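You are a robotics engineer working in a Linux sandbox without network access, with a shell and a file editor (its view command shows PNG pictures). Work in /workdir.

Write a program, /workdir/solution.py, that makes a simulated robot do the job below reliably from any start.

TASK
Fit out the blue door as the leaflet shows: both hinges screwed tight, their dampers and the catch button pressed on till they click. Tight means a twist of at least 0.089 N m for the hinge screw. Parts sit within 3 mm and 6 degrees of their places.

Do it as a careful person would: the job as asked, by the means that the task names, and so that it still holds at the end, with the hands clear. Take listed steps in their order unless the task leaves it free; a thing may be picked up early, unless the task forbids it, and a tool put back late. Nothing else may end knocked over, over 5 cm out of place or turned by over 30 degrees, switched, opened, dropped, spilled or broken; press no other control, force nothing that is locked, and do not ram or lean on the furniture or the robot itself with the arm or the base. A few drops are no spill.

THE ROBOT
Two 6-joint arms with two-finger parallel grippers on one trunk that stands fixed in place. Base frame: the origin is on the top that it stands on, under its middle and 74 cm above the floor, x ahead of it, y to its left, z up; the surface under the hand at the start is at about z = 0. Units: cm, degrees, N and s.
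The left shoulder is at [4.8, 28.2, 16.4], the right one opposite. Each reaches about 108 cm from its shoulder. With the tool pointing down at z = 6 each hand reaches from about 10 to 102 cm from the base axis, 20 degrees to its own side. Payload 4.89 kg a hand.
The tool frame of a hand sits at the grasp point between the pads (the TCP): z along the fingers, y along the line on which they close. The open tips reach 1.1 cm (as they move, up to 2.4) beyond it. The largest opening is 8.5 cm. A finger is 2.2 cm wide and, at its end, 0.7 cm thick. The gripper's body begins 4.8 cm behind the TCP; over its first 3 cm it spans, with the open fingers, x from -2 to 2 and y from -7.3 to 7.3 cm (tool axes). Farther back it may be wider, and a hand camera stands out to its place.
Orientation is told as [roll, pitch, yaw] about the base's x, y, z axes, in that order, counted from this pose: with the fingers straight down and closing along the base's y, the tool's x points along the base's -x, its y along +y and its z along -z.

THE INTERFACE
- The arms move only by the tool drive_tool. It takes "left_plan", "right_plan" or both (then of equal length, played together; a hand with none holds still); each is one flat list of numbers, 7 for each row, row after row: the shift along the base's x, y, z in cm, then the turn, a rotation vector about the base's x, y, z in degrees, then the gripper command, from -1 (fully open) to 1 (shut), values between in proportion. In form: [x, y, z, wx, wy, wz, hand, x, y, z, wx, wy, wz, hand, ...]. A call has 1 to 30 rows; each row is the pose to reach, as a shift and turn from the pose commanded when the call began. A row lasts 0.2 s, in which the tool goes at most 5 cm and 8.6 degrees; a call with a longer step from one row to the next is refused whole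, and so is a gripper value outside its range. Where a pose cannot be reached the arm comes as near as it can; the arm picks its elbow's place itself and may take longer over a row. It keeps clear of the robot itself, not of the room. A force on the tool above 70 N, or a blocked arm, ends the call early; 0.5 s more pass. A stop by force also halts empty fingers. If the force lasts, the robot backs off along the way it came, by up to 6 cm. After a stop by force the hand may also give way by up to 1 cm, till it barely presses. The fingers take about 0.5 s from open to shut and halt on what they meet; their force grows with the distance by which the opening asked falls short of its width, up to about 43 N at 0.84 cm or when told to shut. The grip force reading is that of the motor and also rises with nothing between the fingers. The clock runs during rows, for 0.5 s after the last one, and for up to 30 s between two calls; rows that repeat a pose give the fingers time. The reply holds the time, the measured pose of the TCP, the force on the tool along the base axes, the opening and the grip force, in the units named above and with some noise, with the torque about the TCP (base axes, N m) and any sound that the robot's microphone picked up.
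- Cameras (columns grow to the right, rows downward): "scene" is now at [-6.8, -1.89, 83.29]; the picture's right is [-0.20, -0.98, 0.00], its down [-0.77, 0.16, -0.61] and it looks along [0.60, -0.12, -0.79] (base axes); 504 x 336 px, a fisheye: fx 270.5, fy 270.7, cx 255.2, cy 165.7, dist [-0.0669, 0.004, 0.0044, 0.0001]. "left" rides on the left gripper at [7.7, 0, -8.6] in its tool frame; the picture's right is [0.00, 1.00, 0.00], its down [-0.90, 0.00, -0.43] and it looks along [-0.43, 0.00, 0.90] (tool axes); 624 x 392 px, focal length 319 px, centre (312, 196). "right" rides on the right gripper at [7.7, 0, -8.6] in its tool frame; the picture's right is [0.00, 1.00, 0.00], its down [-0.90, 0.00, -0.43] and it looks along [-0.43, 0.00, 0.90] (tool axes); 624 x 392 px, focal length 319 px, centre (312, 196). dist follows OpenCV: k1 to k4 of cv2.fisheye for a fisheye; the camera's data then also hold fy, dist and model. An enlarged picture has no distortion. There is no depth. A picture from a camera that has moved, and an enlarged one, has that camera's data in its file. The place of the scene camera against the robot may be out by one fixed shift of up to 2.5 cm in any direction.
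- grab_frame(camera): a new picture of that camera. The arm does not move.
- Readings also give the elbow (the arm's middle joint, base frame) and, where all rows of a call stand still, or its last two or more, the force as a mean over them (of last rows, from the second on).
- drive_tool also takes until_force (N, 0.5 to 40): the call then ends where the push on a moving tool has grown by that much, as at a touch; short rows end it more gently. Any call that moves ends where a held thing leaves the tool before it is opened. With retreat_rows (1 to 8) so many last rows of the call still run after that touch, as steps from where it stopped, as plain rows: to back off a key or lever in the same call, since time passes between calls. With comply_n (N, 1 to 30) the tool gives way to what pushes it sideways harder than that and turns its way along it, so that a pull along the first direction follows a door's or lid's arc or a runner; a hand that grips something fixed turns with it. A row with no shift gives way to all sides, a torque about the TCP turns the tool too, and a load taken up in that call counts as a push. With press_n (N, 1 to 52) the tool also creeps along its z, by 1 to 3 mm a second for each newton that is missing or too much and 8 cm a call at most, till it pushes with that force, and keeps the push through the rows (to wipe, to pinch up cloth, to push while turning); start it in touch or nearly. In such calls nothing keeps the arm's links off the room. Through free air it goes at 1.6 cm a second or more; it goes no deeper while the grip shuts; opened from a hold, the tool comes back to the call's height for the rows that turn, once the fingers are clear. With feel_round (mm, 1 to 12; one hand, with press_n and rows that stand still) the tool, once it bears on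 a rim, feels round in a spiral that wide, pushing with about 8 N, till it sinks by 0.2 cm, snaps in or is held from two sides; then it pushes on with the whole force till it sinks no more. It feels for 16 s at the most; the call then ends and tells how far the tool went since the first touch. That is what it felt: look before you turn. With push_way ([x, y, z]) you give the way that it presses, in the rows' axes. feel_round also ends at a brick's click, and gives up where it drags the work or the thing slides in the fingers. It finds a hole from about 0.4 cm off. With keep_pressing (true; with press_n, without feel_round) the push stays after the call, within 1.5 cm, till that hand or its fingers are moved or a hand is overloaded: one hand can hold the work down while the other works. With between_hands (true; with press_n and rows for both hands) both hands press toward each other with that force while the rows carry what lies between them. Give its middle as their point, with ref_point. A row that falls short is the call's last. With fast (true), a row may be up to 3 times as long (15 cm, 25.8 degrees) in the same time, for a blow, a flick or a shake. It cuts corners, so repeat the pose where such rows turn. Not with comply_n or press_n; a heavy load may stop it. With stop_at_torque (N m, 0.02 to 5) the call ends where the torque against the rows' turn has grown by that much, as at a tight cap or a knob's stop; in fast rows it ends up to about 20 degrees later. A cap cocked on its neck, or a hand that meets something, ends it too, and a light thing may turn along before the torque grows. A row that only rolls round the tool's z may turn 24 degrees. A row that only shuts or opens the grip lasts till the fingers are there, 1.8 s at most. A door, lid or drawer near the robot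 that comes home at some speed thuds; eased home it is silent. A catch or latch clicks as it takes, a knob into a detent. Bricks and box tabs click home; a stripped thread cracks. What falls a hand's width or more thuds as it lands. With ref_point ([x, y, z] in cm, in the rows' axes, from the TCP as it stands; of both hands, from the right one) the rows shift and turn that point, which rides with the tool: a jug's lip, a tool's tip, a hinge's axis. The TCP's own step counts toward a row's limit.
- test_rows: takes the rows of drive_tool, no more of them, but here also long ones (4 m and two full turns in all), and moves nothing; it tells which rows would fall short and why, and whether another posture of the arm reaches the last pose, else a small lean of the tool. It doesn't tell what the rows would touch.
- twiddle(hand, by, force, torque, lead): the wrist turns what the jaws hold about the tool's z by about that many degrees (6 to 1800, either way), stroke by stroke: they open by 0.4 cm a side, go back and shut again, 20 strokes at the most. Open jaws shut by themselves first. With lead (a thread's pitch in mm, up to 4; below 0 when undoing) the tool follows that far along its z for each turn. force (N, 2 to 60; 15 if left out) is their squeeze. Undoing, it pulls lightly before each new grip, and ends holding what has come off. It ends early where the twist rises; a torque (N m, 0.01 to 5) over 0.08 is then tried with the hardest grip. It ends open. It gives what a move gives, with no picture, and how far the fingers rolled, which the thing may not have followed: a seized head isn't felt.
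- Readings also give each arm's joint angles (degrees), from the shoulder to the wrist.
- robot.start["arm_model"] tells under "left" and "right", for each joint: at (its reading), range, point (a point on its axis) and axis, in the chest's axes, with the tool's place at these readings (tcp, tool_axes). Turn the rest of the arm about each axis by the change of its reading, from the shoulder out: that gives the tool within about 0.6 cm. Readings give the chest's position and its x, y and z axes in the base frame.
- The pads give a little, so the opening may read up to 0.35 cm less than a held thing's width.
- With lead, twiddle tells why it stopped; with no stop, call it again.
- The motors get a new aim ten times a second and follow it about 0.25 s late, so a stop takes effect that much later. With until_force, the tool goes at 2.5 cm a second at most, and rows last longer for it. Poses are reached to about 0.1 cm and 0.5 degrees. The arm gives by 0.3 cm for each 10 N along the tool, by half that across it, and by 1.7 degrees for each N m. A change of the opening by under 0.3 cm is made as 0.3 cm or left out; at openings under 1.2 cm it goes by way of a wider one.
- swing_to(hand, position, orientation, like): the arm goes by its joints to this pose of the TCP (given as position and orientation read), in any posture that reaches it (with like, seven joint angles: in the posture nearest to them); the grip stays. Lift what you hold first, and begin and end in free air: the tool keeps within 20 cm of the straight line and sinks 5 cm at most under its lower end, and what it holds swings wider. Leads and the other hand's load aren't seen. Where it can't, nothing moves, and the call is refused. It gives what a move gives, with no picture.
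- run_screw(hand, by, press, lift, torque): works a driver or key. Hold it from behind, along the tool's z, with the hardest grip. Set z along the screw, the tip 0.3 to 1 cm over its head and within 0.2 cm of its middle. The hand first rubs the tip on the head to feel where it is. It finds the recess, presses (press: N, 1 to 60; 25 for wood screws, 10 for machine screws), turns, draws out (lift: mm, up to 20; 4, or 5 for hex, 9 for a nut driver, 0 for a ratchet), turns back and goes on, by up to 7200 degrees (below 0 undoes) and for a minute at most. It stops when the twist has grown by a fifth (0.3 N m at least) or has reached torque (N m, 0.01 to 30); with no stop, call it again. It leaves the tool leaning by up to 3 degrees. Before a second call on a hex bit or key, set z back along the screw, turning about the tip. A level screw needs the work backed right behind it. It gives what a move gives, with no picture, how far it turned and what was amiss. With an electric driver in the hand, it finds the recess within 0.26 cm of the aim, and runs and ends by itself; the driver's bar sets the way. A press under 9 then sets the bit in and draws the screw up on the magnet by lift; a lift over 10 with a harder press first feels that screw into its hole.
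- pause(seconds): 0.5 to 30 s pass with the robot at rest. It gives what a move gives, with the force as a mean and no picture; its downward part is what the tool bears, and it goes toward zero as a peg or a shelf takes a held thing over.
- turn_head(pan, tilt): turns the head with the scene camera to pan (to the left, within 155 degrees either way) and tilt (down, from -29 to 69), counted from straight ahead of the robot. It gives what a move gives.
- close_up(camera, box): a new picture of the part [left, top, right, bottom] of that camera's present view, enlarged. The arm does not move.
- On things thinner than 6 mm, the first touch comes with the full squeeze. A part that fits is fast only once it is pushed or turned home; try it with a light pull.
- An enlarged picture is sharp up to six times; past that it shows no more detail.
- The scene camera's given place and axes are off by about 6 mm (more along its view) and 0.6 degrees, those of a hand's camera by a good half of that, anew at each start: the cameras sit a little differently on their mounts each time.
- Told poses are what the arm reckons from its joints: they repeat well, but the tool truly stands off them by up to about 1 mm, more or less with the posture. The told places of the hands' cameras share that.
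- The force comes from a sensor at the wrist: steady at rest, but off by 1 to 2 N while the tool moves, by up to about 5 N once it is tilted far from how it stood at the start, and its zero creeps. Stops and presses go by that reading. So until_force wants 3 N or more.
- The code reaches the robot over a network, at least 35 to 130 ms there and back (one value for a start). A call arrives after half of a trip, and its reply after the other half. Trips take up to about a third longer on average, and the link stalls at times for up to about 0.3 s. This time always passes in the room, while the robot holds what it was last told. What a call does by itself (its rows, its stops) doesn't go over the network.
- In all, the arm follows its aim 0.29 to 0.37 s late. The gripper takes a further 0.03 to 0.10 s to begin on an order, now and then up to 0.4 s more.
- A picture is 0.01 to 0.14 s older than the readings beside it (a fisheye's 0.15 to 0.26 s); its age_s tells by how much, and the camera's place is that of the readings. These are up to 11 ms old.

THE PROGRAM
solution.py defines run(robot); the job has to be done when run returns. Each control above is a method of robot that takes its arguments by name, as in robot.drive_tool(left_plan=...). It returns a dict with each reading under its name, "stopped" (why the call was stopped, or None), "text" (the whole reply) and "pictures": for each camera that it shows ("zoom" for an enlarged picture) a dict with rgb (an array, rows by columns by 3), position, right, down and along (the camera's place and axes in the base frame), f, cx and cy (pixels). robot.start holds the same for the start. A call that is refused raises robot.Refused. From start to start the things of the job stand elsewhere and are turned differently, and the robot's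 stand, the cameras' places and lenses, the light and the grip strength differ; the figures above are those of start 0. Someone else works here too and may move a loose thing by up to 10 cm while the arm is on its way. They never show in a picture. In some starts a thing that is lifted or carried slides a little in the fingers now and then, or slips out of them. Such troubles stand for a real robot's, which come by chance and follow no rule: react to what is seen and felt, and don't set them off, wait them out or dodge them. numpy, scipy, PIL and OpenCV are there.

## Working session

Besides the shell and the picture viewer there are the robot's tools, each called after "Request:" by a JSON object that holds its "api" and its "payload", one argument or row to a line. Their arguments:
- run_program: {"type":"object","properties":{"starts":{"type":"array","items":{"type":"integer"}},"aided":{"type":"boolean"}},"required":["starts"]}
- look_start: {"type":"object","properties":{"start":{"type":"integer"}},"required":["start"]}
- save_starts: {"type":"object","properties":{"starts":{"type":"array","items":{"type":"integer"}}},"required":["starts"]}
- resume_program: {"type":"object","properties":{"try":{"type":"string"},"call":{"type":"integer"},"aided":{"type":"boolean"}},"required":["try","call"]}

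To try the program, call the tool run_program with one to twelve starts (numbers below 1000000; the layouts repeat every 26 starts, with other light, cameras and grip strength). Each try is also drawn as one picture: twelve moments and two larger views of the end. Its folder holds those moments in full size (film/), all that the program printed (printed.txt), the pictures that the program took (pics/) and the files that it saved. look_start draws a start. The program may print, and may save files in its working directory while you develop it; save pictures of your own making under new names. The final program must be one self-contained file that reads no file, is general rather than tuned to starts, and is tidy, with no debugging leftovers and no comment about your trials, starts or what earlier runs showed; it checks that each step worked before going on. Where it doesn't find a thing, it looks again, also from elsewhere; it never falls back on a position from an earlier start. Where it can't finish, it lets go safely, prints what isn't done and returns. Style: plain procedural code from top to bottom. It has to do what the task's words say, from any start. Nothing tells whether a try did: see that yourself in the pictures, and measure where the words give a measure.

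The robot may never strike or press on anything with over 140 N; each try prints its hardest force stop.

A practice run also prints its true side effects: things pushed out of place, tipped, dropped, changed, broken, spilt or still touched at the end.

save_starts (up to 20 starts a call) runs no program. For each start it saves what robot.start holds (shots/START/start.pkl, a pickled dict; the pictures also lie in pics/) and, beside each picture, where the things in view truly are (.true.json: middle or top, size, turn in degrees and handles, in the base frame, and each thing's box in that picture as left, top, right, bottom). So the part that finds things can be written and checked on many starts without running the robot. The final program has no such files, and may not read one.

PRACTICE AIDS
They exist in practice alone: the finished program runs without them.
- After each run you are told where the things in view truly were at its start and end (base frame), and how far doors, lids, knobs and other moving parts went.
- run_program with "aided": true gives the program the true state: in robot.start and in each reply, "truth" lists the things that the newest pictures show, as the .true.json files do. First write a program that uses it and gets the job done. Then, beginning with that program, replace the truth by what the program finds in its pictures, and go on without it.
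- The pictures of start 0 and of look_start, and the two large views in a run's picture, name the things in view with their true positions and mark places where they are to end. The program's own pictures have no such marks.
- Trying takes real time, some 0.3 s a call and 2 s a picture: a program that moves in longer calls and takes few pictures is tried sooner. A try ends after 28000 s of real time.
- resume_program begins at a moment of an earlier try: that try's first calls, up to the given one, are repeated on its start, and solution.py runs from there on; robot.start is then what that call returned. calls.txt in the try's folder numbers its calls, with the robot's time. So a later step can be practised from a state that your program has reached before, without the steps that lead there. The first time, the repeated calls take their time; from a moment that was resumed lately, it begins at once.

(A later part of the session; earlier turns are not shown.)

```bash
cd /workdir; cat src/1vis.py src/2models.py
```

```text
import itertools

import cv2
import numpy as np
from scipy import ndimage
from scipy.spatial import ConvexHull
from scipy.spatial.transform import Rotation

X, Y, Z = np.eye(3)

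# ---------------------------------------------------------------- geometry

def unit(v):
    v = np.asarray(v, float)
    return v / np.linalg.norm(v)


def turn(vector):
    """Rotation matrix of a rotation vector in degrees."""
    return cv2.Rodrigues(np.radians(np.asarray(vector, float)))[0]


def turn_vector(R):
    return Rotation.from_matrix(R).as_rotvec(degrees=True)


def angle(a, b):
    return np.degrees(np.arccos(np.clip(unit(a) @ unit(b), -1, 1)))


def pose(R=np.eye(3), p=(0, 0, 0)):
    T = np.eye(4)
    T[:3, :3], T[:3, 3] = R, p
    return T


def shift(p):
    return pose(p=p)


def spin(vector):
    return pose(turn(vector))


def inverse(T):
    return pose(T[:3, :3].T, -T[:3, :3].T @ T[:3, 3])


def apply(T, points):
    return np.asarray(points, float) @ T[:3, :3].T + T[:3, 3]


def nudge(x):
    """Pose of six numbers: a shift in cm and a rotation vector in degrees."""
    return pose(turn(x[3:6]), x[:3])

# ---------------------------------------------------------------- shapes

def circle(radius, z, x=0.0, y=0.0, n=32):
    a = np.arange(n) * 2 * np.pi / n
    return np.c_[x + radius * np.cos(a), y + radius * np.sin(a), np.full(n, z)]


def lathe(*rings, x=0.0, y=0.0):
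    return np.vstack([circle(r, z, x, y) for r, z in rings])


def block(xs, ys, zs, rounding=0.0):
    r = rounding
    corners = np.array([[x, y, z] for x in (xs[0] + r, xs[1] - r) for y in (ys[0] + r, ys[1] - r) for z in (zs[0] + r, zs[1] - r)])
    if not r:
        return corners
    ways = np.array([unit(w) for w in np.ndindex(3, 3, 3) if max(w) == 2])
    middle = corners.mean(0)
    return np.vstack([c + r * ways * np.sign(c - middle) for c in corners])


def solid(points):
    return {"points": points, "planes": np.unique(ConvexHull(points).equations.round(5), axis=0)}


def placed(body, T, shrink=0.0):
    """A solid moved by T, with its faces drawn in by shrink."""
    normals = body["planes"][:, :3] @ T[:3, :3].T
    return {"points": apply(T, body["points"]), "planes": np.c_[normals, body["planes"][:, 3] - normals @ T[:3, 3] + shrink]}


def skin(points, spacing):
    """Points all over the faces of a convex solid, its corners included."""
    hull = ConvexHull(points)
    cloud = [points[hull.vertices]]
    for a, b, c in points[hull.simplices]:
        n = int(max(np.linalg.norm([a - b, b - c, c - a], axis=1)) * 2 / spacing) + 1
        cloud.append([a + (b - a) * i / n + (c - a) * j / n for i in range(n + 1) for j in range(n + 1 - i)])
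    cloud = np.vstack(cloud)
    return cloud[np.unique((cloud / spacing).round(), axis=0, return_index=True)[1]]


def shape(solids, rims=(), holes=(), sunk=0.1):
    """Convex solids give the outline; rims and holes are closed edges that face the z axis, up to sunk deep."""
    return {"solids": [solid(s) for s in solids], "loops": [(l, 0) for l in rims] + [(l, 1) for l in holes], "sunk": sunk}


def hidden(planes, eye, points, slack):
    """Whether a convex solid, shrunk by slack, lies between the eye and each point."""
    a = planes[:, :3] @ eye + planes[:, 3] + slack
    b = (points - eye) @ planes[:, :3].T
    with np.errstate(divide="ignore", invalid="ignore"):
        t = -a / b
    enter = np.where(b < 0, t, 0).max(1)
    leave = np.where(b >= 0, t, 1).min(1)
    return enter < np.minimum(leave, 1)

# ---------------------------------------------------------------- pictures

def tones(rgb):
    """Log brightness, warmth (red over blue) and tint (green) of a picture."""
    l = np.log(rgb.astype(np.float32) + 12)
    return np.dstack([l.mean(2), l[..., 0] - l[..., 2], l[..., 1] - (l[..., 0] + l[..., 2]) / 2])


def slopes(view, level):
    if level not in view["slopes"]:
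        image = view["tones"] * np.float32([1, 2, 2])
        for _ in range(level):
            image = cv2.pyrDown(image)
        image = cv2.GaussianBlur(image, (0, 0), 0.8)
        image[..., 1:] = cv2.GaussianBlur(image[..., 1:], (0, 0), 0.7)
        view["slopes"][level] = [cv2.Sobel(image, cv2.CV_32F, *d, scale=0.125) for d in ((1, 0), (0, 1))]
    return view["slopes"][level]


def pixels(view, points):
    """Pixels of points given in the camera's frame."""
    return points[..., :2] / points[..., 2:] * view["f"] + view["centre"]


def project(view, points):
    return pixels(view, apply(inverse(view["camera"]), points))


def sample(image, uv):
    uv = uv.astype(np.float32)
    return cv2.remap(image, uv[..., 0], uv[..., 1], cv2.INTER_LINEAR, borderMode=cv2.BORDER_REPLICATE)


def contour(model, T, view, step):
    """Visible edge points of a model at T in the camera's frame, with outward normals in the picture."""
    eye = inverse(T)[:3, 3]
    loops = []
    for s in model["solids"]:
        order = cv2.convexHull(pixels(view, apply(T, s["points"])).astype(np.float32), returnPoints=False)[:, 0]
        loops.append((s["points"][order], 0, 0.012))
    loops += [(l, dark, model["sunk"]) for l, dark in model["loops"] if eye[2] - l[0, 2] > 0.3 * np.linalg.norm(eye - l[0])]
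    points, normals, darks, slacks = [], [], [], []
    for loop, dark, slack in loops:
        uv = pixels(view, apply(T, loop))
        d = np.roll(uv, -1, 0) - uv
        length = np.linalg.norm(d, axis=1) + 1e-9
        ends = np.cumsum(length)
        n = max(10, int(ends[-1] * np.linalg.norm(eye - loop[0]) / view["f"] / step))
        s = (np.arange(n) + 0.5) * ends[-1] / n
        i = np.searchsorted(ends, s)
        part = (1 - (ends[i] - s) / length[i])[:, None]
        points.append(loop[i] * (1 - part) + np.roll(loop, -1, 0)[i] * part)
        way = np.sign(np.sum(uv[:, 0] * d[:, 1] - uv[:, 1] * d[:, 0]))
        normals.append(way * np.c_[d[i, 1], -d[i, 0]] / length[i, None])
        darks.append(np.full(n, dark))
        slacks.append(np.full(n, slack))
    points, normals, darks, slacks = (np.concatenate(a) for a in (points, normals, darks, slacks))
    seen = apply(T, points)
    uv = pixels(view, seen)
    keep = (seen[:, 2] > 1) & (uv > 4).all(1) & (uv < np.array(view["tones"].shape[1::-1]) - 5).all(1)
    for s in model["solids"]:
        keep &= ~hidden(s["planes"], eye, points, slacks[:, None])
    for planes in view.get("screens", ()):
        keep &= ~hidden(planes, np.zeros(3), seen, 0.0)
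    return points[keep], normals[keep], darks[keep]


def edge_strength(view, uv, normals, darks, reach, n):
    """Contrast across lines of 2n+1 samples that run reach pixels either way along the normals."""
    level = int(np.clip(np.round(np.log2(reach / n)), 0, 3))
    line = uv[:, None] + normals[:, None] * (np.arange(-n, n + 1) * reach / n)[None, :, None]
    gx, gy = (sample(g, line / 2 ** level) for g in slopes(view, level))
    nx, ny = normals[:, 0, None, None], normals[:, 1, None, None]
    across, along = gx * nx + gy * ny, gy * nx - gx * ny
    strength = np.linalg.norm(across, axis=2) - 0.6 * np.linalg.norm(along, axis=2)
    strength[(darks[:, None] > 0) & (across[..., 0] < 0)] = 0
    return np.maximum(strength, 0)


def find_edges(view, uv, normals, darks, reach):
    """The four clearest edges on each line: their offsets in pixels, and weights from 0 to 1."""
    n = int(np.clip(reach * 1.3, 4, 14))
    s = edge_strength(view, uv, normals, darks, reach, n)
    before, here, after = s[:, :-2], s[:, 1:-1], s[:, 2:]
    peak = np.where((here > before) & (here >= after), here, 0)
    offset = np.arange(1 - n, n) + 0.5 * (before - after) / np.minimum(before - 2 * here + after, -1e-6)
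    best = np.argsort(-peak, axis=1)[:, :4]
    peak = np.take_along_axis(peak, best, 1)
    weight = peak ** 2 / (peak ** 2 + 0.03 ** 2) * np.sqrt(peak / (peak[:, :1] + 1e-6))
    return np.take_along_axis(np.clip(offset, -n, n), best, 1) * reach / n, weight


def align(sights, spread, reaches, step=0.12, x=None):
    """Find the numbers x that lay models on the edges in the pictures.

    A sight is a model, a view and a function of x and the view that gives the model's pose in
    the camera's frame. spread is the doubt about each number, and reaches tell how far (cm)
    edges are sought, pass by pass. Returns x and the share of the outlines that lies on an edge.
    """
    spread = np.asarray(spread, float)
    x = np.zeros(len(spread)) if x is None else x.copy()
    share = 0.0
    for reach in reaches:
        slope, offsets, weights = [], [], []
        for model, view, place in sights:
            T = place(x, view)
            points, normals, darks = contour(model, T, view, max(step, reach / 2))
            if not len(points):
                continue
            seen = apply(T, points)
            uv = pixels(view, seen)
            scale = np.median(seen[:, 2]) / view["f"]
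            offset, weight = find_edges(view, uv, normals, darks, max(reach / scale, 2.5))
            moved = [pixels(view, apply(place(x + d, view), points)) - uv for d in np.eye(len(x)) * 1e-3]
            slope.append(np.einsum("kij,ij->ik", np.array(moved), normals) * scale / 1e-3)
            offsets.append(offset * scale)
            weights.append(weight)
        if not slope:
            return x, 0.0
        J, offsets, weights = np.vstack(slope), np.vstack(offsets), np.vstack(weights)
        dx = np.zeros(len(x))
        for width in reach * np.array([0.6, 0.5, 0.4, 0.33, 0.27, 0.22]):
            near = weights * np.exp(-0.5 * ((offsets - (J @ dx)[:, None]) / width) ** 2)
            w = near / (near.sum(1, keepdims=True) + 0.15)
            trust = 0.1 / width ** 2
            H = trust * J.T @ (J * w.sum(1)[:, None]) + np.diag(spread ** -2)
            dx = np.linalg.solve(H, trust * J.T @ (w * offsets).sum(1) - x / spread ** 2)
        x += dx
        share = near.max(1).mean()
    return x, share


def fit(model, T, views, spread, reaches, frame=None):
    """Lay a model on the edges in the pictures; spread is how far it may shift along and turn about the axes of frame."""
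    frame = shift(T[:3, 3]) if frame is None else frame
    free = np.flatnonzero(spread)

    def place(x):
        return frame @ nudge(np.eye(6)[:, free] @ x) @ inverse(frame) @ T

    sights = [(model, v, lambda x, view: inverse(view["camera"]) @ place(x)) for v in views]
    x, share = align(sights, np.array(spread)[free], reaches, 0.7 * reaches[-1])
    return place(x), share


def flat(doubt, degrees=None):
    """The spread of a thing that can only slide and turn where it lies."""
    return [doubt, doubt, 0, 0, 0, 4 * doubt if degrees is None else degrees]

# ---------------------------------------------------------------- the parts, in cm

# The door's frame lies in the middle of its top, with x toward the edge that takes the hinges.
CUPS = [np.array([9.75, y, 0.0]) for y in (8.5, -8.5)]
FLANGE_HOLES = [np.array([-0.55, y, 0.0]) for y in (2.6, -2.6)]
BUTTON_HOLE = np.array([-9.2, 0.0, 0.0])
DOOR_TOP, BOARD_TOP = 1.8, 0.9
DOOR = shape([block((-12, 12), (-14.9, 14.9), (-DOOR_TOP, 0))],
             holes=[circle(1.755, -0.09, *c[:2]) for c in CUPS] + [circle(0.51, -0.06, *BUTTON_HOLE[:2])]
             + [circle(0.21, -0.09, *(c + h)[:2]) for c in CUPS for h in FLANGE_HOLES], sunk=0.2)

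# The hinge's frame lies in the cup's middle, level with the underside of the flanges, with x along the arm.
HINGE = shape([lathe((1.62, -1.15), (1.72, -1.05), (1.72, 0.2)),
               block((-1.4, 0.4), (1.66, 3.55), (0, 0.21)), block((-1.4, 0.4), (-3.55, -1.66), (0, 0.21)),
               block((-0.4, 1.1), (-0.555, 0.555), (-0.3, 0.92), 0.18), block((1.06, 1.9), (-0.665, 0.665), (0.25, 1.22), 0.15),
               block((1.83, 7.18), (-0.7, 0.7), (0.64, 1.66), 0.06)],
              rims=[circle(1.49, 0.2), circle(0.305, 1.68, 6.6)] + [circle(r, z, *h[:2]) for h in FLANGE_HOLES for r, z in ((0.35, 0.21), (0.28, 0.13))],
              sunk=0.1)

# The damper stands on z = 0 with its plunger toward -x.
DAMPER = shape([block((-1.5, 1.5), (-1.15, 1.15), (0.78, 1.9), 0.2),
                apply(spin(-90 * Y), lathe((0.25, 1.4), (0.25, 2.41))) + 1.35 * Z,
                block((-1.5, 1.5), (0.76, 1.15), (0, 0.8), 0.06), block((-1.5, 1.5), (-1.15, -0.76), (0, 0.8), 0.06)])

# The frames of the screw and the button lie under their heads, with z away from the shank.
SCREW = shape([lathe((0.44, 0), (0.44, 0.32), (0.38, 0.4), (0.28, 0.44)), lathe((0.18, -1.2), (0.245, -1.13), (0.245, 0))])
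LYING = 79.0
BUTTON = shape([lathe((1.0, 0), (1.0, 0.81), (0.91, 0.9)), lathe((0.41, -1.0), (0.49, -0.92), (0.49, 0))], rims=[circle(0.755, 0.96)])

# The boards, the driver and the leaflet have their frames on the table. The leaflet's foot runs along y, and it leans toward +x.
BOARD = block((-13.5, 13.5), (-11, 11), (0, BOARD_TOP))
BARE_BOARD = shape([BOARD])
HINGE_BOARD = shape([BOARD] + [lathe((2.3, BOARD_TOP), (2.3, 2.1), x=-7.5, y=y) for y in (4.8, -4.8)])
SCREW_BOARD = shape([BOARD, block((7.9, 10.1), (-6.35, 6.35), (BOARD_TOP, 1.5)), lathe((1.15, BOARD_TOP), (1.15, 2.0), x=2.0, y=5.55)])
DRIVER = shape([apply(spin(-90 * X), lathe((1.3, -0.8), (1.8, 1.8), (1.8, 4.2), (1.0, 5.0))) + 1.65 * Z, block((-0.4, 0.4), (-4.8, -0.8), (0, 1.6))])
BOARD_LABEL = shape([block((-13.15, -11.9), (-4.65, 4.65), (BOARD_TOP - 0.02, BOARD_TOP))])
LEAFLET = shape([np.array([[x, y, z] for x, z in ((0, 0), (0, 0.4), (14.5, 26.8), (19.3, 26.8), (19.3, 0)) for y in (-21, 21)], float)])
LEAFLET_FOOT = shape([np.array([[x, y, z] for x, z in ((0, 0), (0, 0.3), (2.0, 3.7), (2.0, 0)) for y in (-21, 21)], float)])
BEFORE_LEAFLET = shape([block((-2, 2), (-27, 27), (0, 1))])
SHAPES = {"door": DOOR, "hinge board": HINGE_BOARD, "screw board": SCREW_BOARD, "driver": DRIVER, "leaflet": LEAFLET,
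          "hinge": HINGE, "screw": SCREW, "damper": DAMPER, "button": BUTTON}
# How many there are of each part, its middle, and how far round that a picture of it should reach.
PARTS = {"hinge": (2, [2.72, 0, 0.25], 6.0), "damper": (2, [-0.45, 0, 0.95], 3.2), "button": (1, [0, 0, 0], 2.4), "screw": (4, [0, 0, -0.38], 2.0)}
```

```bash
cd /workdir; cat src/3arm.py
```

```text
# ---------------------------------------------------------------- the hands

DOWN = np.diag([-1.0, 1.0, -1.0])
WIDEST = 8.5
OTHER = {"left": "right", "right": "left"}
SIDE = {"left": 1, "right": -1}
HIGH = 35.0
ROUGH = 1.0
POLE = [-2.0, 0.0]

# A finger, counted from the middle of its pad's front edge, and the rest of the hand in the tool frame.
PAD = block((-1.1, 1.1), (0, 0.75), (-3.75, 0))
KNUCKLE = np.vstack([block((-0.75, 0.75), (0.7, 1.4), (-3.75, -0.6)), block((-1.4, 1.4), (0.2, 3.2), (-5.8, -4.2))])
LINKS = np.vstack([block((-1.9, 1.9), (0, 3.4), (-6, -5.5)), block((-1.9, 1.9), (0, 5.7), (-10, -8.6))])
BODY = [lathe((4.3, -6.3), (4.3, -18)), block((4, 10.3), (-2.2, 2.2), (-12, -7.2)), block((-6.3, -4), (-2.2, 2.2), (-12, -7.3))]
FINGER_SKIN = np.vstack([skin(block((-1.1, 1.1), (0, 0.75), (-1.5, 0)), 0.3), skin(PAD, 0.6), skin(KNUCKLE, 0.5), skin(LINKS, 1.5)])
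BODY_SKIN = np.vstack([skin(b, 2.0) for b in BODY])

state = {}


def call(name, **arguments):
    reply = getattr(state["robot"], name)(**arguments)
    if "left_position" in reply:
        state["reply"] = reply
        state["clicks"] += any(line.startswith("heard") and ("snap" in line or "click" in line) for line in reply["text"].split("\n"))
    return reply


def reading(hand, name):
    return np.array(state["reply"][f"{hand}_{name}"], float)


def tool(hand):
    R = Rotation.from_euler("xyz", reading(hand, "orientation"), degrees=True).as_matrix()
    return pose(R @ DOWN, reading(hand, "position") + state["offset"][hand])


def tip_length(opening):
    """How far the fingertips reach beyond the tool point."""
    return np.sqrt(5.749 ** 2 - (opening / 2 - 0.57) ** 2) - 3.3


def both_fingers(points, opening):
    finger = points + [0, opening / 2, tip_length(opening)]
    return [finger, finger * [1, -1, 1]]


def hand_cloud(opening):
    return np.vstack(both_fingers(FINGER_SKIN, opening) + [BODY_SKIN])


def facing(yaw, pitch=0.0):
    """The hand pointing down, turned about the vertical; pitch lifts the camera's side."""
    return turn(yaw * Z) @ turn(pitch * Y) @ DOWN


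def swing(a, b):
    """The shortest turn that takes direction a to b, as a rotation vector."""
    axis = np.cross(a, b)
    return axis * angle(a, b) / np.linalg.norm(axis) if np.linalg.norm(axis) > 1e-9 else angle(a, b) * Y


def lean_and_twist(R):
    """Split an orientation into a twist about the vertical and a lean that follows it."""
    lean = swing(-Z, R[:, 2])
    return lean, turn_vector(turn(-lean) @ R @ DOWN)[2]

# ---------------------------------------------------------------- room to move

def add_thing(kind, T, **facts):
    state["things"].append({"kind": kind, "pose": T, "shape": SHAPES.get(kind), **facts})
    return state["things"][-1]


def forget(thing):
    state["things"] = [t for t in state["things"] if t is not thing]


def known(kind):
    return [t for t in state["things"] if t["kind"] == kind]


def nearer_first(point):
    return ["left", "right"] if point[1] > known("door")[0]["pose"][1, 3] else ["right", "left"]


def obstacles(skip=None, shrink=0.0):
    return [placed(s, t["pose"], shrink) for t in state["things"] if t is not skip for s in t["shape"]["solids"]]


def clearance(clouds, solids, enough=2.0):
    """The least gap between each cloud of points and the solids or the table. Heights are well known, so they count threefold."""
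    gaps = np.minimum(3 * clouds[..., 2].min(1), enough)
    low, high = clouds.min((0, 1)) - enough, clouds.max((0, 1)) + enough
    for body in solids:
        a, b = body["points"].min(0), body["points"].max(0)
        if (a > high).any() or (b < low).any():
            continue
        margin = np.array([enough, enough, enough / 3])
        which, index = np.nonzero(((clouds > a - margin) & (clouds < b + margin)).all(2))
        planes = body["planes"] / np.linalg.norm(body["planes"][:, :3] * [1, 1, 1 / 3], axis=1, keepdims=True)
        np.minimum.at(gaps, which, (clouds[which, index] @ planes[:, :3].T + planes[:, 3]).max(1))
    return gaps


def clouds_at(poses, cloud):
    poses = np.array(poses)
    return cloud @ poses[:, :3, :3].transpose(0, 2, 1) + poses[:, None, :3, 3]


def arm_pose(hand, joints):
    """Pose of the tool at these joint angles, with each joint's point and axis."""
    model = state["robot"].start["arm_model"][hand]
    T = shift(state["robot"].start["chest position"])
    points, axes = [], []
    for i in (0, 1, 3, 4, 5, 6):
        point, axis = np.array(model["point"][i]), unit(model["axis"][i])
        points.append(apply(T, point))
        axes.append(T[:3, :3] @ axis)
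        R = turn(axis * (joints[i] - model["at"][i]))
        T = T @ pose(R, point - R @ point)
    return T @ pose(np.array(model["tool_axes"]).T, model["tcp"]), np.array(points), np.array(axes)


def solve_joints(hand, T, joints):
    """Joint angles near the given ones that put the tool at T; None if there are none."""
    joints = joints.copy()
    for _ in range(20):
        now, points, axes = arm_pose(hand, joints)
        error = np.r_[T[:3, 3] - now[:3, 3], 20 * cv2.Rodrigues(T[:3, :3] @ now[:3, :3].T)[0][:, 0]]
        if np.linalg.norm(error) < 0.2:
            return joints
        J = np.c_[np.cross(axes, now[:3, 3] - points), 20 * axes].T
        step = np.degrees(np.linalg.solve(J.T @ J + np.eye(6), J.T @ error))
        joints[[0, 1, 3, 4, 5, 6]] += step / max(1, np.abs(step).max() / 20)
    return None


def along(*corners):
    return np.vstack([np.linspace(a, b, 6) for a, b in zip(corners, corners[1:])])


def arm_lines(hand, joints):
    """Points along the base and upper arm, the forearm, the wrist and the hand."""
    T, (base, shoulder, elbow, first, second, _), _ = arm_pose(hand, joints)
    return (along(base * [1, 1, 0], base, shoulder, elbow + shoulder - base), along(elbow, first),
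            along(first, second, apply(T, -24.2 * Z), apply(T, -8 * Z)), apply(T, [[0, 0, 2], [7.7, 0, -9.5]]))


def apart(a, b):
    return np.linalg.norm(a[:, None] - b[None], axis=2).min()


def posture_is_clear(hand, joints, tall):
    """Whether the joints are in range and the links keep off the robot, the table and the tall solids."""
    limits = np.array(state["robot"].start["arm_model"][hand]["range"])
    if (joints < limits[:, 0] + [2, 2, 0, 12, 2, 2, 3]).any() or (joints > limits[:, 1] - [2, 2, 0, 2, 2, 2, 3]).any():
        return False
    trunk, forearm, wrist, ends = arm_lines(hand, joints)
    links = np.vstack([forearm, wrist[:12]])
    return (apart(trunk, wrist) > 14.6 and apart(trunk, ends) > 12.4 and links[:, 2].min() > 11
            and apart(state["resting"][OTHER[hand]], np.vstack([forearm, wrist, ends])) > 17
            and np.linalg.norm(np.vstack([trunk, links, ends])[:, :2] - POLE, axis=1).min() > 16
            and all((links @ s["planes"][:, :3].T + s["planes"][:, 3]).max(1).min() > 9 for s in tall))


def line(A, B, long_way=False, pace=1.0):
    """Poses from A to B, a row apart."""
    (lean_a, twist_a), (lean_b, twist_b) = lean_and_twist(A[:3, :3]), lean_and_twist(B[:3, :3])
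    twist = (twist_b - twist_a + 180) % 360 - 180
    twist -= 360 * np.sign(twist) * long_way
    n = int(max(np.linalg.norm(B[:3, 3] - A[:3, 3]) / 4, (np.linalg.norm(lean_b - lean_a) + abs(twist)) / 8) / pace) + 1
    return [pose(turn(lean_a + s * (lean_b - lean_a)) @ turn((twist_a + s * twist) * Z) @ DOWN, A[:3, 3] + s * (B[:3, 3] - A[:3, 3]))
            for s in np.arange(1, n + 1) / n]


def follow(hand, poses, check_all=True):
    """Whether the arm can take these poses, one after the other, from where it stands."""
    tall = [placed(s, t["pose"]) for t in state["things"] if t["kind"] == "leaflet" for s in t["shape"]["solids"]]
    joints = reading(hand, "joint angles")
    for i in range((len(poses) - 1) % 2, len(poses), 2):
        joints = solve_joints(hand, poses[i], joints)
        if joints is None or ((check_all or i == len(poses) - 1) and not posture_is_clear(hand, joints, tall)):
            return False
    return True


def windings(hand, T):
    """The ways round, short (False) or long (True), by which the wrist reaches T."""
    return (long_way for long_way in (False, True) if follow(hand, line(state["aim"][hand], T, long_way, 2.0), False))


def reaches(hand, T):
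    return next(windings(hand, T), None) is not None


def allowed(hand, poses):
    """Whether the robot, too, finds every pose in reach."""
    some = [poses[i] for i in np.unique(np.linspace(0, len(poses) - 1, 30).astype(int))]
    return "every row is in reach" in call("test_rows", **{hand + "_plan": rows(state["aim"][hand], some, state["opening"][hand])})["text"]


def raised(T, height):
    return shift(max(height - T[2, 3], 0) * Z) @ T


def route(hand, T):
    """Poses that take the hand up, across and down to T clear of everything; None if there are none."""
    A, load, solids = state["aim"][hand], state["load"][hand], obstacles()
    cloud = hand_cloud(state["opening"][hand])
    if load:
        cloud = np.vstack([cloud] + [apply(load["held"], s["points"]) for s in load["shape"]["solids"]])
    if clearance(clouds_at([T], cloud), solids)[0] < 0:
        return None
    for long_way in windings(hand, T):
        for detour, height in itertools.product((False, True), (0, 6, 8, 11, 15, 22, HIGH)):
            up, over = raised(A, height), raised(T, height)
            across = line(up, over, long_way)
            if detour:
                first, last = (pose(E[:3, :3], [40, 10 * SIDE[hand], E[2, 3]]) for E in (up, over))
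                across = line(up, first) + line(first, last, long_way) + line(last, over)
            if clearance(clouds_at([up] + across, cloud) - 0.5 * Z, solids).min() < 1.5:
                continue
            poses = (line(A, up, pace=0.5) + [up] if up[2, 3] > A[2, 3] else []) + across
            poses += [over] + line(over, T, pace=0.5) if over[2, 3] > T[2, 3] else []
            if follow(hand, poses) and allowed(hand, poses):
                return poses
    return None

# ---------------------------------------------------------------- moving

def rows(start, poses, openings):
    plan = []
    for T, opening in zip(poses, np.broadcast_to(openings, len(poses))):
        plan += [*(T[:3, 3] - start[:3, 3]), *turn_vector(T[:3, :3] @ start[:3, :3].T), 1 - 2 * opening / WIDEST]
    return [float(v) for v in plan]


def play(hand, poses, openings=None, **options):
    """Drive through the poses. Rows count from the pose last commanded, which a stop or a push leaves unknown."""
    openings = state["opening"][hand] if openings is None else openings
    reply = call("drive_tool", **{hand + "_plan": rows(state["aim"][hand], poses, openings)}, **options)
    reply["stopped"] = reply["stopped"] or ("out of reach" if "out of reach" in reply["text"] else None)
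    state["aim"][hand] = tool(hand) if reply["stopped"] or "press_n" in options else poses[-1]
    state["opening"][hand] = float(np.ravel(openings)[-1])
    return reply


def difference(A, B):
    """How far two poses are apart, in cm and in degrees."""
    return np.linalg.norm(A[:3, 3] - B[:3, 3]), np.linalg.norm(turn_vector(A[:3, :3] @ B[:3, :3].T))


def drive(hand, poses, within=0.15):
    """Play the poses in calls of a length that is allowed, and correct what is left over. Tells whether the tool got there."""
    T = poses[-1]
    for part in np.array_split(np.array(poses + [T, T]), (len(poses) + 1) // 20 + 1):
        if play(hand, part)["stopped"]:
            return False
    for _ in range(2):
        far, askew = difference(tool(hand), T)
        if far < within and askew < 0.6:
            break
        state["aim"][hand] = tool(hand)
        if far > 1.5 or askew > 4:
            return False
        play(hand, [T] * 2)
    far, askew = difference(tool(hand), T)
    return far < 0.3 and askew < 1.5


def move(hand, T, within=0.15):
    return drive(hand, line(state["aim"][hand], T, pace=0.5), within)


def set_fingers(hand, opening):
    play(hand, [state["aim"][hand]] * 3, opening)
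    return float(reading(hand, "width"))


def rest_pose(hand):
    return pose(facing(0), [36, 52 * SIDE[hand], HIGH + 2])


def park(hand):
    """Take a hand out of the other's way."""
    if difference(state["aim"][hand], rest_pose(hand))[0] < 2:
        return True
    for _ in range(3):
        poses = route(hand, rest_pose(hand))
        if poses and drive(hand, poses, 1.0):
            return True
        move(hand, shift([0, 0, 4]) @ state["aim"][hand])
    return False


def travel(hand, T, within=0.15):
    """Go to T by a clear route, with the other hand out of the way. Tells whether the tool got there."""
    park(OTHER[hand])
    poses = route(hand, T)
    return poses is not None and drive(hand, poses, within)
```

```bash
cd /workdir; cat src/4look.py src/5find.py src/6locate.py
```

```text
# ---------------------------------------------------------------- looking

MOUNT = pose(np.array([[0, 1, 0], [-0.9027, 0, -0.4303], [-0.4303, 0, 0.9027]]).T, [7.67, 0, -8.62])


def snap(hand, point, radius):
    """An enlarged picture from a hand's camera that shows radius cm around a point."""
    lens, camera = state["robot"].start["pictures"][hand], tool(hand) @ state["mount"][hand]
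    size = np.array(lens["rgb"].shape[1::-1])
    seen = apply(inverse(camera), point)
    half = size / size[1] * np.clip(lens["f"] * radius / seen[2], size[1] / 12, size[1] / 2)
    middle = np.clip(seen[:2] / seen[2] * lens["f"] + [lens["cx"], lens["cy"]], half, size - half)
    picture = call("close_up", camera=hand, box=[int(round(b)) for b in (*(middle - half), *(middle + half))])["pictures"]["zoom"]
    view = {"hand": hand, "tool": tool(hand), "opening": float(reading(hand, "width")), "camera": camera, "f": picture["f"],
            "centre": np.array([picture["cx"], picture["cy"]]) - 0.5, "tones": tones(picture["rgb"]), "slopes": {}}
    record(view, picture["rgb"])  # DEV
    return view


def screened(views, own=None):
    """The views, with the fingers and the known things but one as screens that hide what lies behind them."""
    result = []
    for view in views:
        to_camera, load = inverse(view["camera"]), state["load"][view["hand"]]
        bodies = [placed(solid(f), to_camera @ view["tool"]) for part in (PAD, KNUCKLE, LINKS) for f in both_fingers(part, view["opening"])]
        things = [(t, t["pose"]) for t in state["things"]] + ([(load, view["tool"] @ load["held"])] if load else [])
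        bodies += [placed(s, to_camera @ T, 0.04) for t, T in things if t is not own for s in t["shape"]["solids"]]
        outlines = [pixels(view, np.maximum(b["points"], [-np.inf, -np.inf, 1])) for b in bodies]
        result.append({**view, "screens": [b["planes"] for b, uv in zip(bodies, outlines)
                                           if (uv.max(0) > 0).all() and (uv.min(0) < view["tones"].shape[1::-1]).all()]})
    return result


def slant(azimuth, tilt):
    """The line of sight of a camera that stands toward azimuth, so many degrees off the vertical."""
    return turn(azimuth * Z) @ turn(tilt * Y) @ -Z


def look(hand, point, radius, ray, distance, yaw=None):
    """A picture of a point along a ray, past the fingers; None if the hand cannot get there."""
    yaw = lean_and_twist(state["aim"][hand][:3, :3])[1] if yaw is None else yaw
    for twist in yaw + np.array([0, 45, -45, 90, -90, 135, -135, 180]):
        R = facing(twist, 11.4 - np.degrees(np.arctan2(ray @ turn(twist * Z) @ X, -ray[2])))
        if travel(hand, pose(R, point - distance * ray - R @ state["mount"][hand][:3, 3]), 0.3):
            return snap(hand, point, radius)
    return None


def look_round(hand, point, radius, count=3, first=90):
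    """Pictures of a point from several sides, avoiding those from which a fixed thing hides it."""
    distance = max(20, 4.2 * radius)
    walls = [placed(s, t["pose"]) for t in state["things"] if t["kind"] in ("door", "driver", "leaflet") for s in t["shape"]["solids"]]
    views = []
    for side in first + np.arange(count) * 360 / count:
        for aside, tilt in ((0, 26), (30, 26), (-30, 26), (0, 16), (55, 26), (-55, 26), (0, 6)):
            ray = slant(side + aside, tilt)
            if any(hidden(s["planes"], point - distance * ray, point[None], 0.05)[0] for s in walls):
                continue
            view = look(hand, point, radius, ray, distance)
            if view:
                views.append(view)
                break
    return views


def overview(aside=0.0, yaw=0.0):
    """Pictures of the whole table from high above."""
    views = []
    for hand, side in SIDE.items():
        for x, y in ((25, 42), (40, 42), (55, 42), (55, 14), (40, 14), (25, 14)):
            views.append(look(hand, np.array([x + aside, (y + aside) * side, 0]), 15, -Z, 46, yaw))
    return [v for v in views if v]


def calibrate(hand, door, is_first):
    """Learn how a camera sits on its hand from pictures of the door's holes, and bring both hands to one frame."""
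    side, views = SIDE[hand], []
    near, far = CUPS[::side]
    for spot, yaw, azimuth, tilt, distance in ((near, 0, 0, 0, 20), (near, -85, 95, 16, 17), (near, -140, 40, 18, 17), (far, -85, 60, 5, 20),
                                               (far, 0, 180, 30, 18), (far, 85, 265, 25, 18), (near, 85, 200, 20, 17), (BUTTON_HOLE, 0, 0, 12, 20)):
        views.append(look(hand, apply(door["pose"], spot), 2.8, slant(azimuth * side, tilt), distance, yaw * side))
    views.append(look(hand, door["pose"][:3, 3], 20, -Z, 40, 0))
    views = [v for v in views if v]

    def place(x, view):
        return inverse(view["tool"] @ MOUNT @ nudge(x[6:])) @ door["pose"] @ nudge(x[:6])

    x, share = align([(DOOR, v, place) for v in views], [0.5, 0.5, 0.03, 0.01, 0.01, 1.5] + [0.5] * 6,
                     [1, 0.7, 0.5, 0.3, 0.2, 0.12, 0.08, 0.06], 0.06)
    print("cal", hand, len(views), x, share)  # DEV
    seen = door["pose"] @ nudge(x[:6])
    if is_first:
        door["pose"] = pose(seen[:3, :3], [*seen[:2, 3], DOOR_TOP])
    state["mount"][hand] = MOUNT @ nudge(x[6:])
    state["offset"][hand] = door["pose"][:3, 3] - seen[:3, 3]
    state["aim"][hand] = shift(state["offset"][hand]) @ state["aim"][hand]


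def wake(robot):
    """Set up the state and lift both hands above everything on the table."""
    state.update(robot=robot, reply=robot.start, things=[], clicks=0, aim={}, resting={})
    for name, value in (("opening", WIDEST), ("mount", MOUNT), ("offset", np.zeros(3)), ("load", None)):
        state[name] = dict.fromkeys(SIDE, value)
    for hand in SIDE:
        state["aim"][hand] = tool(hand)
        state["resting"][hand] = np.vstack(arm_lines(hand, solve_joints(hand, rest_pose(hand), reading(hand, "joint angles"))))
        move(hand, raised(tool(hand), HIGH + 2), 1.0)

# ---------------------------------------------------------------- finding things from above

CELL = 0.2
GROUND = np.dstack([*np.mgrid[10:74:CELL, -62:62:CELL], np.zeros((320, 620))])


def ramp(values, low, high):
    return np.clip((values - low) / (high - low), 0, 1).astype(np.float32)


def against_table(views, channel):
    """How much one of the tones of each pixel exceeds that of the table, which fills most of what each camera sees."""
    table = {hand: np.median([v["tones"][::8, ::8, channel] for v in views if v["hand"] == hand]) for hand in {v["hand"] for v in views}}
    return [cv2.GaussianBlur(v["tones"][..., channel], (0, 0), 1.3) - table[v["hand"]] for v in views]


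def mosaic(views, images, height):
    """The images that go with the views, laid on a level plane; NaN where none shows it."""
    total, weight = 0.0, 0.0
    for view, image in zip(views, images):
        uv = project(view, GROUND + height * Z)
        values = sample(image, uv)
        w = np.clip(np.minimum(uv, np.array(image.shape[::-1]) - 1 - uv).min(2), 0, 60) * ~np.isnan(values)
        total, weight = total + w * np.nan_to_num(values), weight + w
    return np.where(weight > 0, total / (weight + 1e-6), np.nan)


def stencil(size, outlines, margin=0):
    """A mask of convex outlines, given in pixels."""
    mask = np.zeros(size, np.uint8)
    for uv in outlines:
        cv2.fillConvexPoly(mask, cv2.convexHull(np.clip(uv * 8, -1e6, 1e6).round().astype(np.int32)), 1, shift=3)
    return cv2.dilate(mask, np.ones((2 * margin + 1,) * 2, np.uint8)) > 0


def footprint(model, T, margin=0):
    return stencil(GROUND.shape[:2], [(apply(T, s["points"]) - GROUND[0, 0])[:, 1::-1] / CELL for s in model["solids"]], margin)


def silhouette(view, model, T, margin=0):
    seen = [apply(inverse(view["camera"]) @ T, s["points"]) for s in model["solids"]]
    return stencil(view["tones"].shape[:2], [pixels(view, np.maximum(p, [-np.inf, -np.inf, 1])) for p in seen], margin)


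def best_cover(likeness, model, yaws, beside=None):
    """The pose on the table at which a model covers what is like it and has the unlike beside it, with a score up to 1."""
    likeness = np.nan_to_num(likeness, nan=0.5).astype(np.float32)
    half = int(max(np.linalg.norm(s["points"][:, :2], axis=1).max() for s in (beside or model)["solids"]) / CELL) + 7
    found = []
    for yaw in yaws:
        inner, outer = (stencil((2 * half + 1,) * 2, [apply(spin(yaw * Z), s["points"])[:, 1::-1] / CELL + half for s in m["solids"]], margin)
                        for m, margin in ((model, 0), (beside, 0) if beside else (model, 6)))
        outer &= ~inner
        response = cv2.filter2D(likeness, -1, np.float32(inner / inner.sum() - outer / outer.sum()))
        cell = np.unravel_index(response.argmax(), response.shape)
        found.append((pose(turn(yaw * Z), GROUND[cell]), response[cell]))
    return max(found, key=lambda f: f[1])


def find_fixed(views):
    """Find the door, the leaflet, the boards and the driver. Returns their poses by name, for those that were seen."""
    warmth, reaches, found = mosaic(views, against_table(views, 1), BOARD_TOP), [1.5, 1.0, 0.7, 0.5, 0.35], {}

    def better_way_round(kind, T):
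        marks = {**SHAPES[kind], "solids": SHAPES[kind]["solids"][1:]}
        return max(((T @ spin(yaw * Z), fit(marks, T @ spin(yaw * Z), views, flat(0.3), [0.7, 0.5])[1]) for yaw in (0, 180)), key=lambda f: f[1])

    T, score = best_cover(ramp(warmth, -0.3, -0.42), DOOR, range(-90, 90, 3))
    print("door", score)  # DEV
    if score > 0.5:
        found["door"] = better_way_round("door", fit(DOOR, shift(DOOR_TOP * Z) @ T, views, flat(1), reaches)[0])[0]
        warmth[footprint(DOOR, T, 5)] = 0
    T, score = best_cover(ramp(warmth, -0.06, -0.14), LEAFLET_FOOT, range(-45, 46, 3), BEFORE_LEAFLET)
    print("leaflet", score)  # DEV
    if score > 0.3:
        found["leaflet"] = fit(LEAFLET, T, views, flat(0.5), reaches[1:])[0]
        warmth[footprint(LEAFLET, T, 15)] = 0
    black, yellow = (mosaic(views, against_table(views, channel), 2.5) for channel in (0, 2))
    T, score = best_cover(np.maximum(ramp(black, -0.5, -0.7), ramp(yellow, 0.02, 0.08)) * (warmth != 0), DRIVER, range(0, 360, 5))
    print("driver", score)  # DEV
    if score > 0.5:
        found["driver"] = fit(DRIVER, shift(BOARD_TOP * Z) @ T, views, flat(0.5), reaches[2:])[0]
    for _ in range(2):
        T, score = best_cover(ramp(warmth, 0.03, 0.13), BARE_BOARD, range(-90, 90, 3))
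        print("board", score)  # DEV
        if score > 0.2:
            warmth[footprint(BARE_BOARD, T)] = 0
            T = fit(BARE_BOARD, T, views, flat(1), reaches)[0]
            ways = {kind: better_way_round(kind, T) for kind in ("hinge board", "screw board") if kind not in found}
            print(ways.keys(), [w[1] for w in ways.values()])  # DEV
            kind = max(ways, key=lambda k: ways[k][1])
            found[kind] = ways[kind][0]
    return found


def unknown(views, images):
    """A mosaic of the images without the places where a known thing or a board's label is."""
    for view, image in zip(views, images):
        for thing in state["things"]:
            if thing["kind"].endswith("board"):
                image[silhouette(view, BOARD_LABEL, thing["pose"], 3)] *= 0.3
            else:
                image[silhouette(view, thing["shape"], thing["pose"], 10 if thing["kind"] in ("driver", "leaflet") else 4)] = np.nan
    return np.nan_to_num(mosaic(views, images, 1.2))


def specks(view, warmth):
    """How much each pixel is like a small steel thing: greyer than what is round it, and rich in corners."""
    around = cv2.medianBlur(np.uint8(255 * ramp(warmth, -1, 1)), 41) / 127.5 - 1
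    grey = cv2.GaussianBlur(np.float32(around - warmth), (0, 0), 2.5)
    corners = cv2.cornerMinEigenVal(cv2.GaussianBlur(view["tones"][..., 0], (0, 0), 1), 11)
    return np.maximum(grey, 0) * np.sqrt(np.maximum(corners, 0))


def candidates(views, kind):
    """Poses at which a part of this kind may lie, the likeliest first."""
    warmths = against_table(views, 1)
    if kind == "screw":
        likeness = unknown(views, [specks(v, w) / 0.05 for v, w in zip(views, warmths)])
    else:
        likeness = unknown(views, [ramp(w, -0.03, -0.2) for w in warmths])
    likeness[GROUND[..., 0] < 14] = 0
    while True:
        T, score = best_cover(likeness, SHAPES[kind], range(0, 360, 10) if kind in ("hinge", "damper") else [0])
        print("cand", kind, T[:2, 3], score)  # DEV
        if score < (0.08 if kind == "screw" else 0.3):
            return
        yield T
        likeness[footprint(SHAPES[kind], T, 4)] = 0

# ---------------------------------------------------------------- finding a part from close by

def attitudes(kind):
    """The ways in which a part may lie."""
    if kind in ("screw", "button"):
        return [np.eye(3), turn(180 * Y)] + [turn(yaw * Z) @ turn(tilt * Y) for tilt in (25, 55, 79, 100, 130, 155) for yaw in range(0, 360, 18)]
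    leans = [np.eye(3)] + [turn(22 * turn(way * Z) @ X) for way in range(0, 360, 60)] + [turn(roll * X) for roll in (90, 180, 270)]
    return [turn(yaw * Z) @ lean for lean in leans for yaw in range(0, 360, 15)]


def edge_maps(view):
    """A quarter-size map of the edges that face each of eight ways."""
    gx, gy = slopes(view, 2)
    maps = []
    for way in np.arange(8) * np.pi / 8:
        across, along = (np.linalg.norm(gx * np.cos(a) + gy * np.sin(a), axis=2) for a in (way, way + np.pi / 2))
        strength = np.maximum(across - 0.6 * along, 0)
        maps.append(np.pad(cv2.GaussianBlur(cv2.dilate(np.float32(strength ** 2 / (strength ** 2 + 0.05 ** 2)), np.ones((3, 3))), (0, 0), 1.2), 40))
    return np.array(maps)


def rough_poses(kind, views, centre):
    """For each attitude, the place near centre where the outline best meets the edges in all views; the best first."""
    _, middle, radius = PARTS[kind]
    reach, step = 0.9 + radius / 10, radius / 20
    grid = centre + np.mgrid[-reach:reach:step, -reach:reach:step, -1.2:1.6:step].reshape(3, -1).T
    moves = [np.clip(np.round((project(v, grid) - project(v, centre)) / 4).astype(int), -40, 40) + 40 for v in views]
    maps, found = [edge_maps(v) for v in views], []
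    for R in attitudes(kind):
        score = np.zeros(len(grid))
        for view, moved, edges in zip(views, moves, maps):
            T = inverse(view["camera"]) @ pose(R, centre - R @ middle)
            points, normals, _ = contour({**SHAPES[kind], "loops": []}, T, view, radius / 16)
            ways = np.round(np.arctan2(normals[:, 1], normals[:, 0]) * 8 / np.pi).astype(int) % 8
            cells = np.round(pixels(view, apply(T, points)) / 4).astype(int)
            if len(points):
                score += np.mean([edges[w, v:v + 81, u:u + 81] for w, (u, v) in zip(ways, cells)], 0)[moved[:, 1], moved[:, 0]]
        found.append((score.max(), pose(R, grid[score.argmax()] - R @ middle)))
    return [T for _, T in sorted(found, key=lambda f: -f[0])]


def middle_of(kind, T):
    return apply(T, PARTS[kind][1])


def refit(kind, T, views, spread, frame=None):
    reaches = PARTS[kind][2] * np.array([0.1, 0.08, 0.06, 0.045, 0.035, 0.03])
    return fit(SHAPES[kind], T, views, spread, reaches, shift(middle_of(kind, T)) if frame is None else frame)


def lowest(kind, T):
    return min(apply(T, s["points"])[:, 2].min() for s in SHAPES[kind]["solids"])


def locate(kind, views, centre):
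    """The pose of a part near centre, and the share of its outline that the pictures show."""
    fits = [refit(kind, T, views, [0.5] * 3 + [20] * 3) for T in rough_poses(kind, views, centre)[:6]]
    T, share = max(fits, key=lambda f: f[1])
    if kind == "screw" and abs(angle(T[:3, 2], Z) - LYING) < 13:
        T = pose(turn((LYING - angle(T[:3, 2], Z)) * unit(np.cross(Z, T[:3, 2]))) @ T[:3, :3], T[:3, 3])
        drop = min((level + 0.43 - T[2, 3] for level in (0, BOARD_TOP, DOOR_TOP)), key=abs)
        if abs(drop) < 0.25:
            return refit(kind, shift(drop * Z) @ T, views, flat(0.2, 10))
    return max(fits, key=lambda f: f[1])
```

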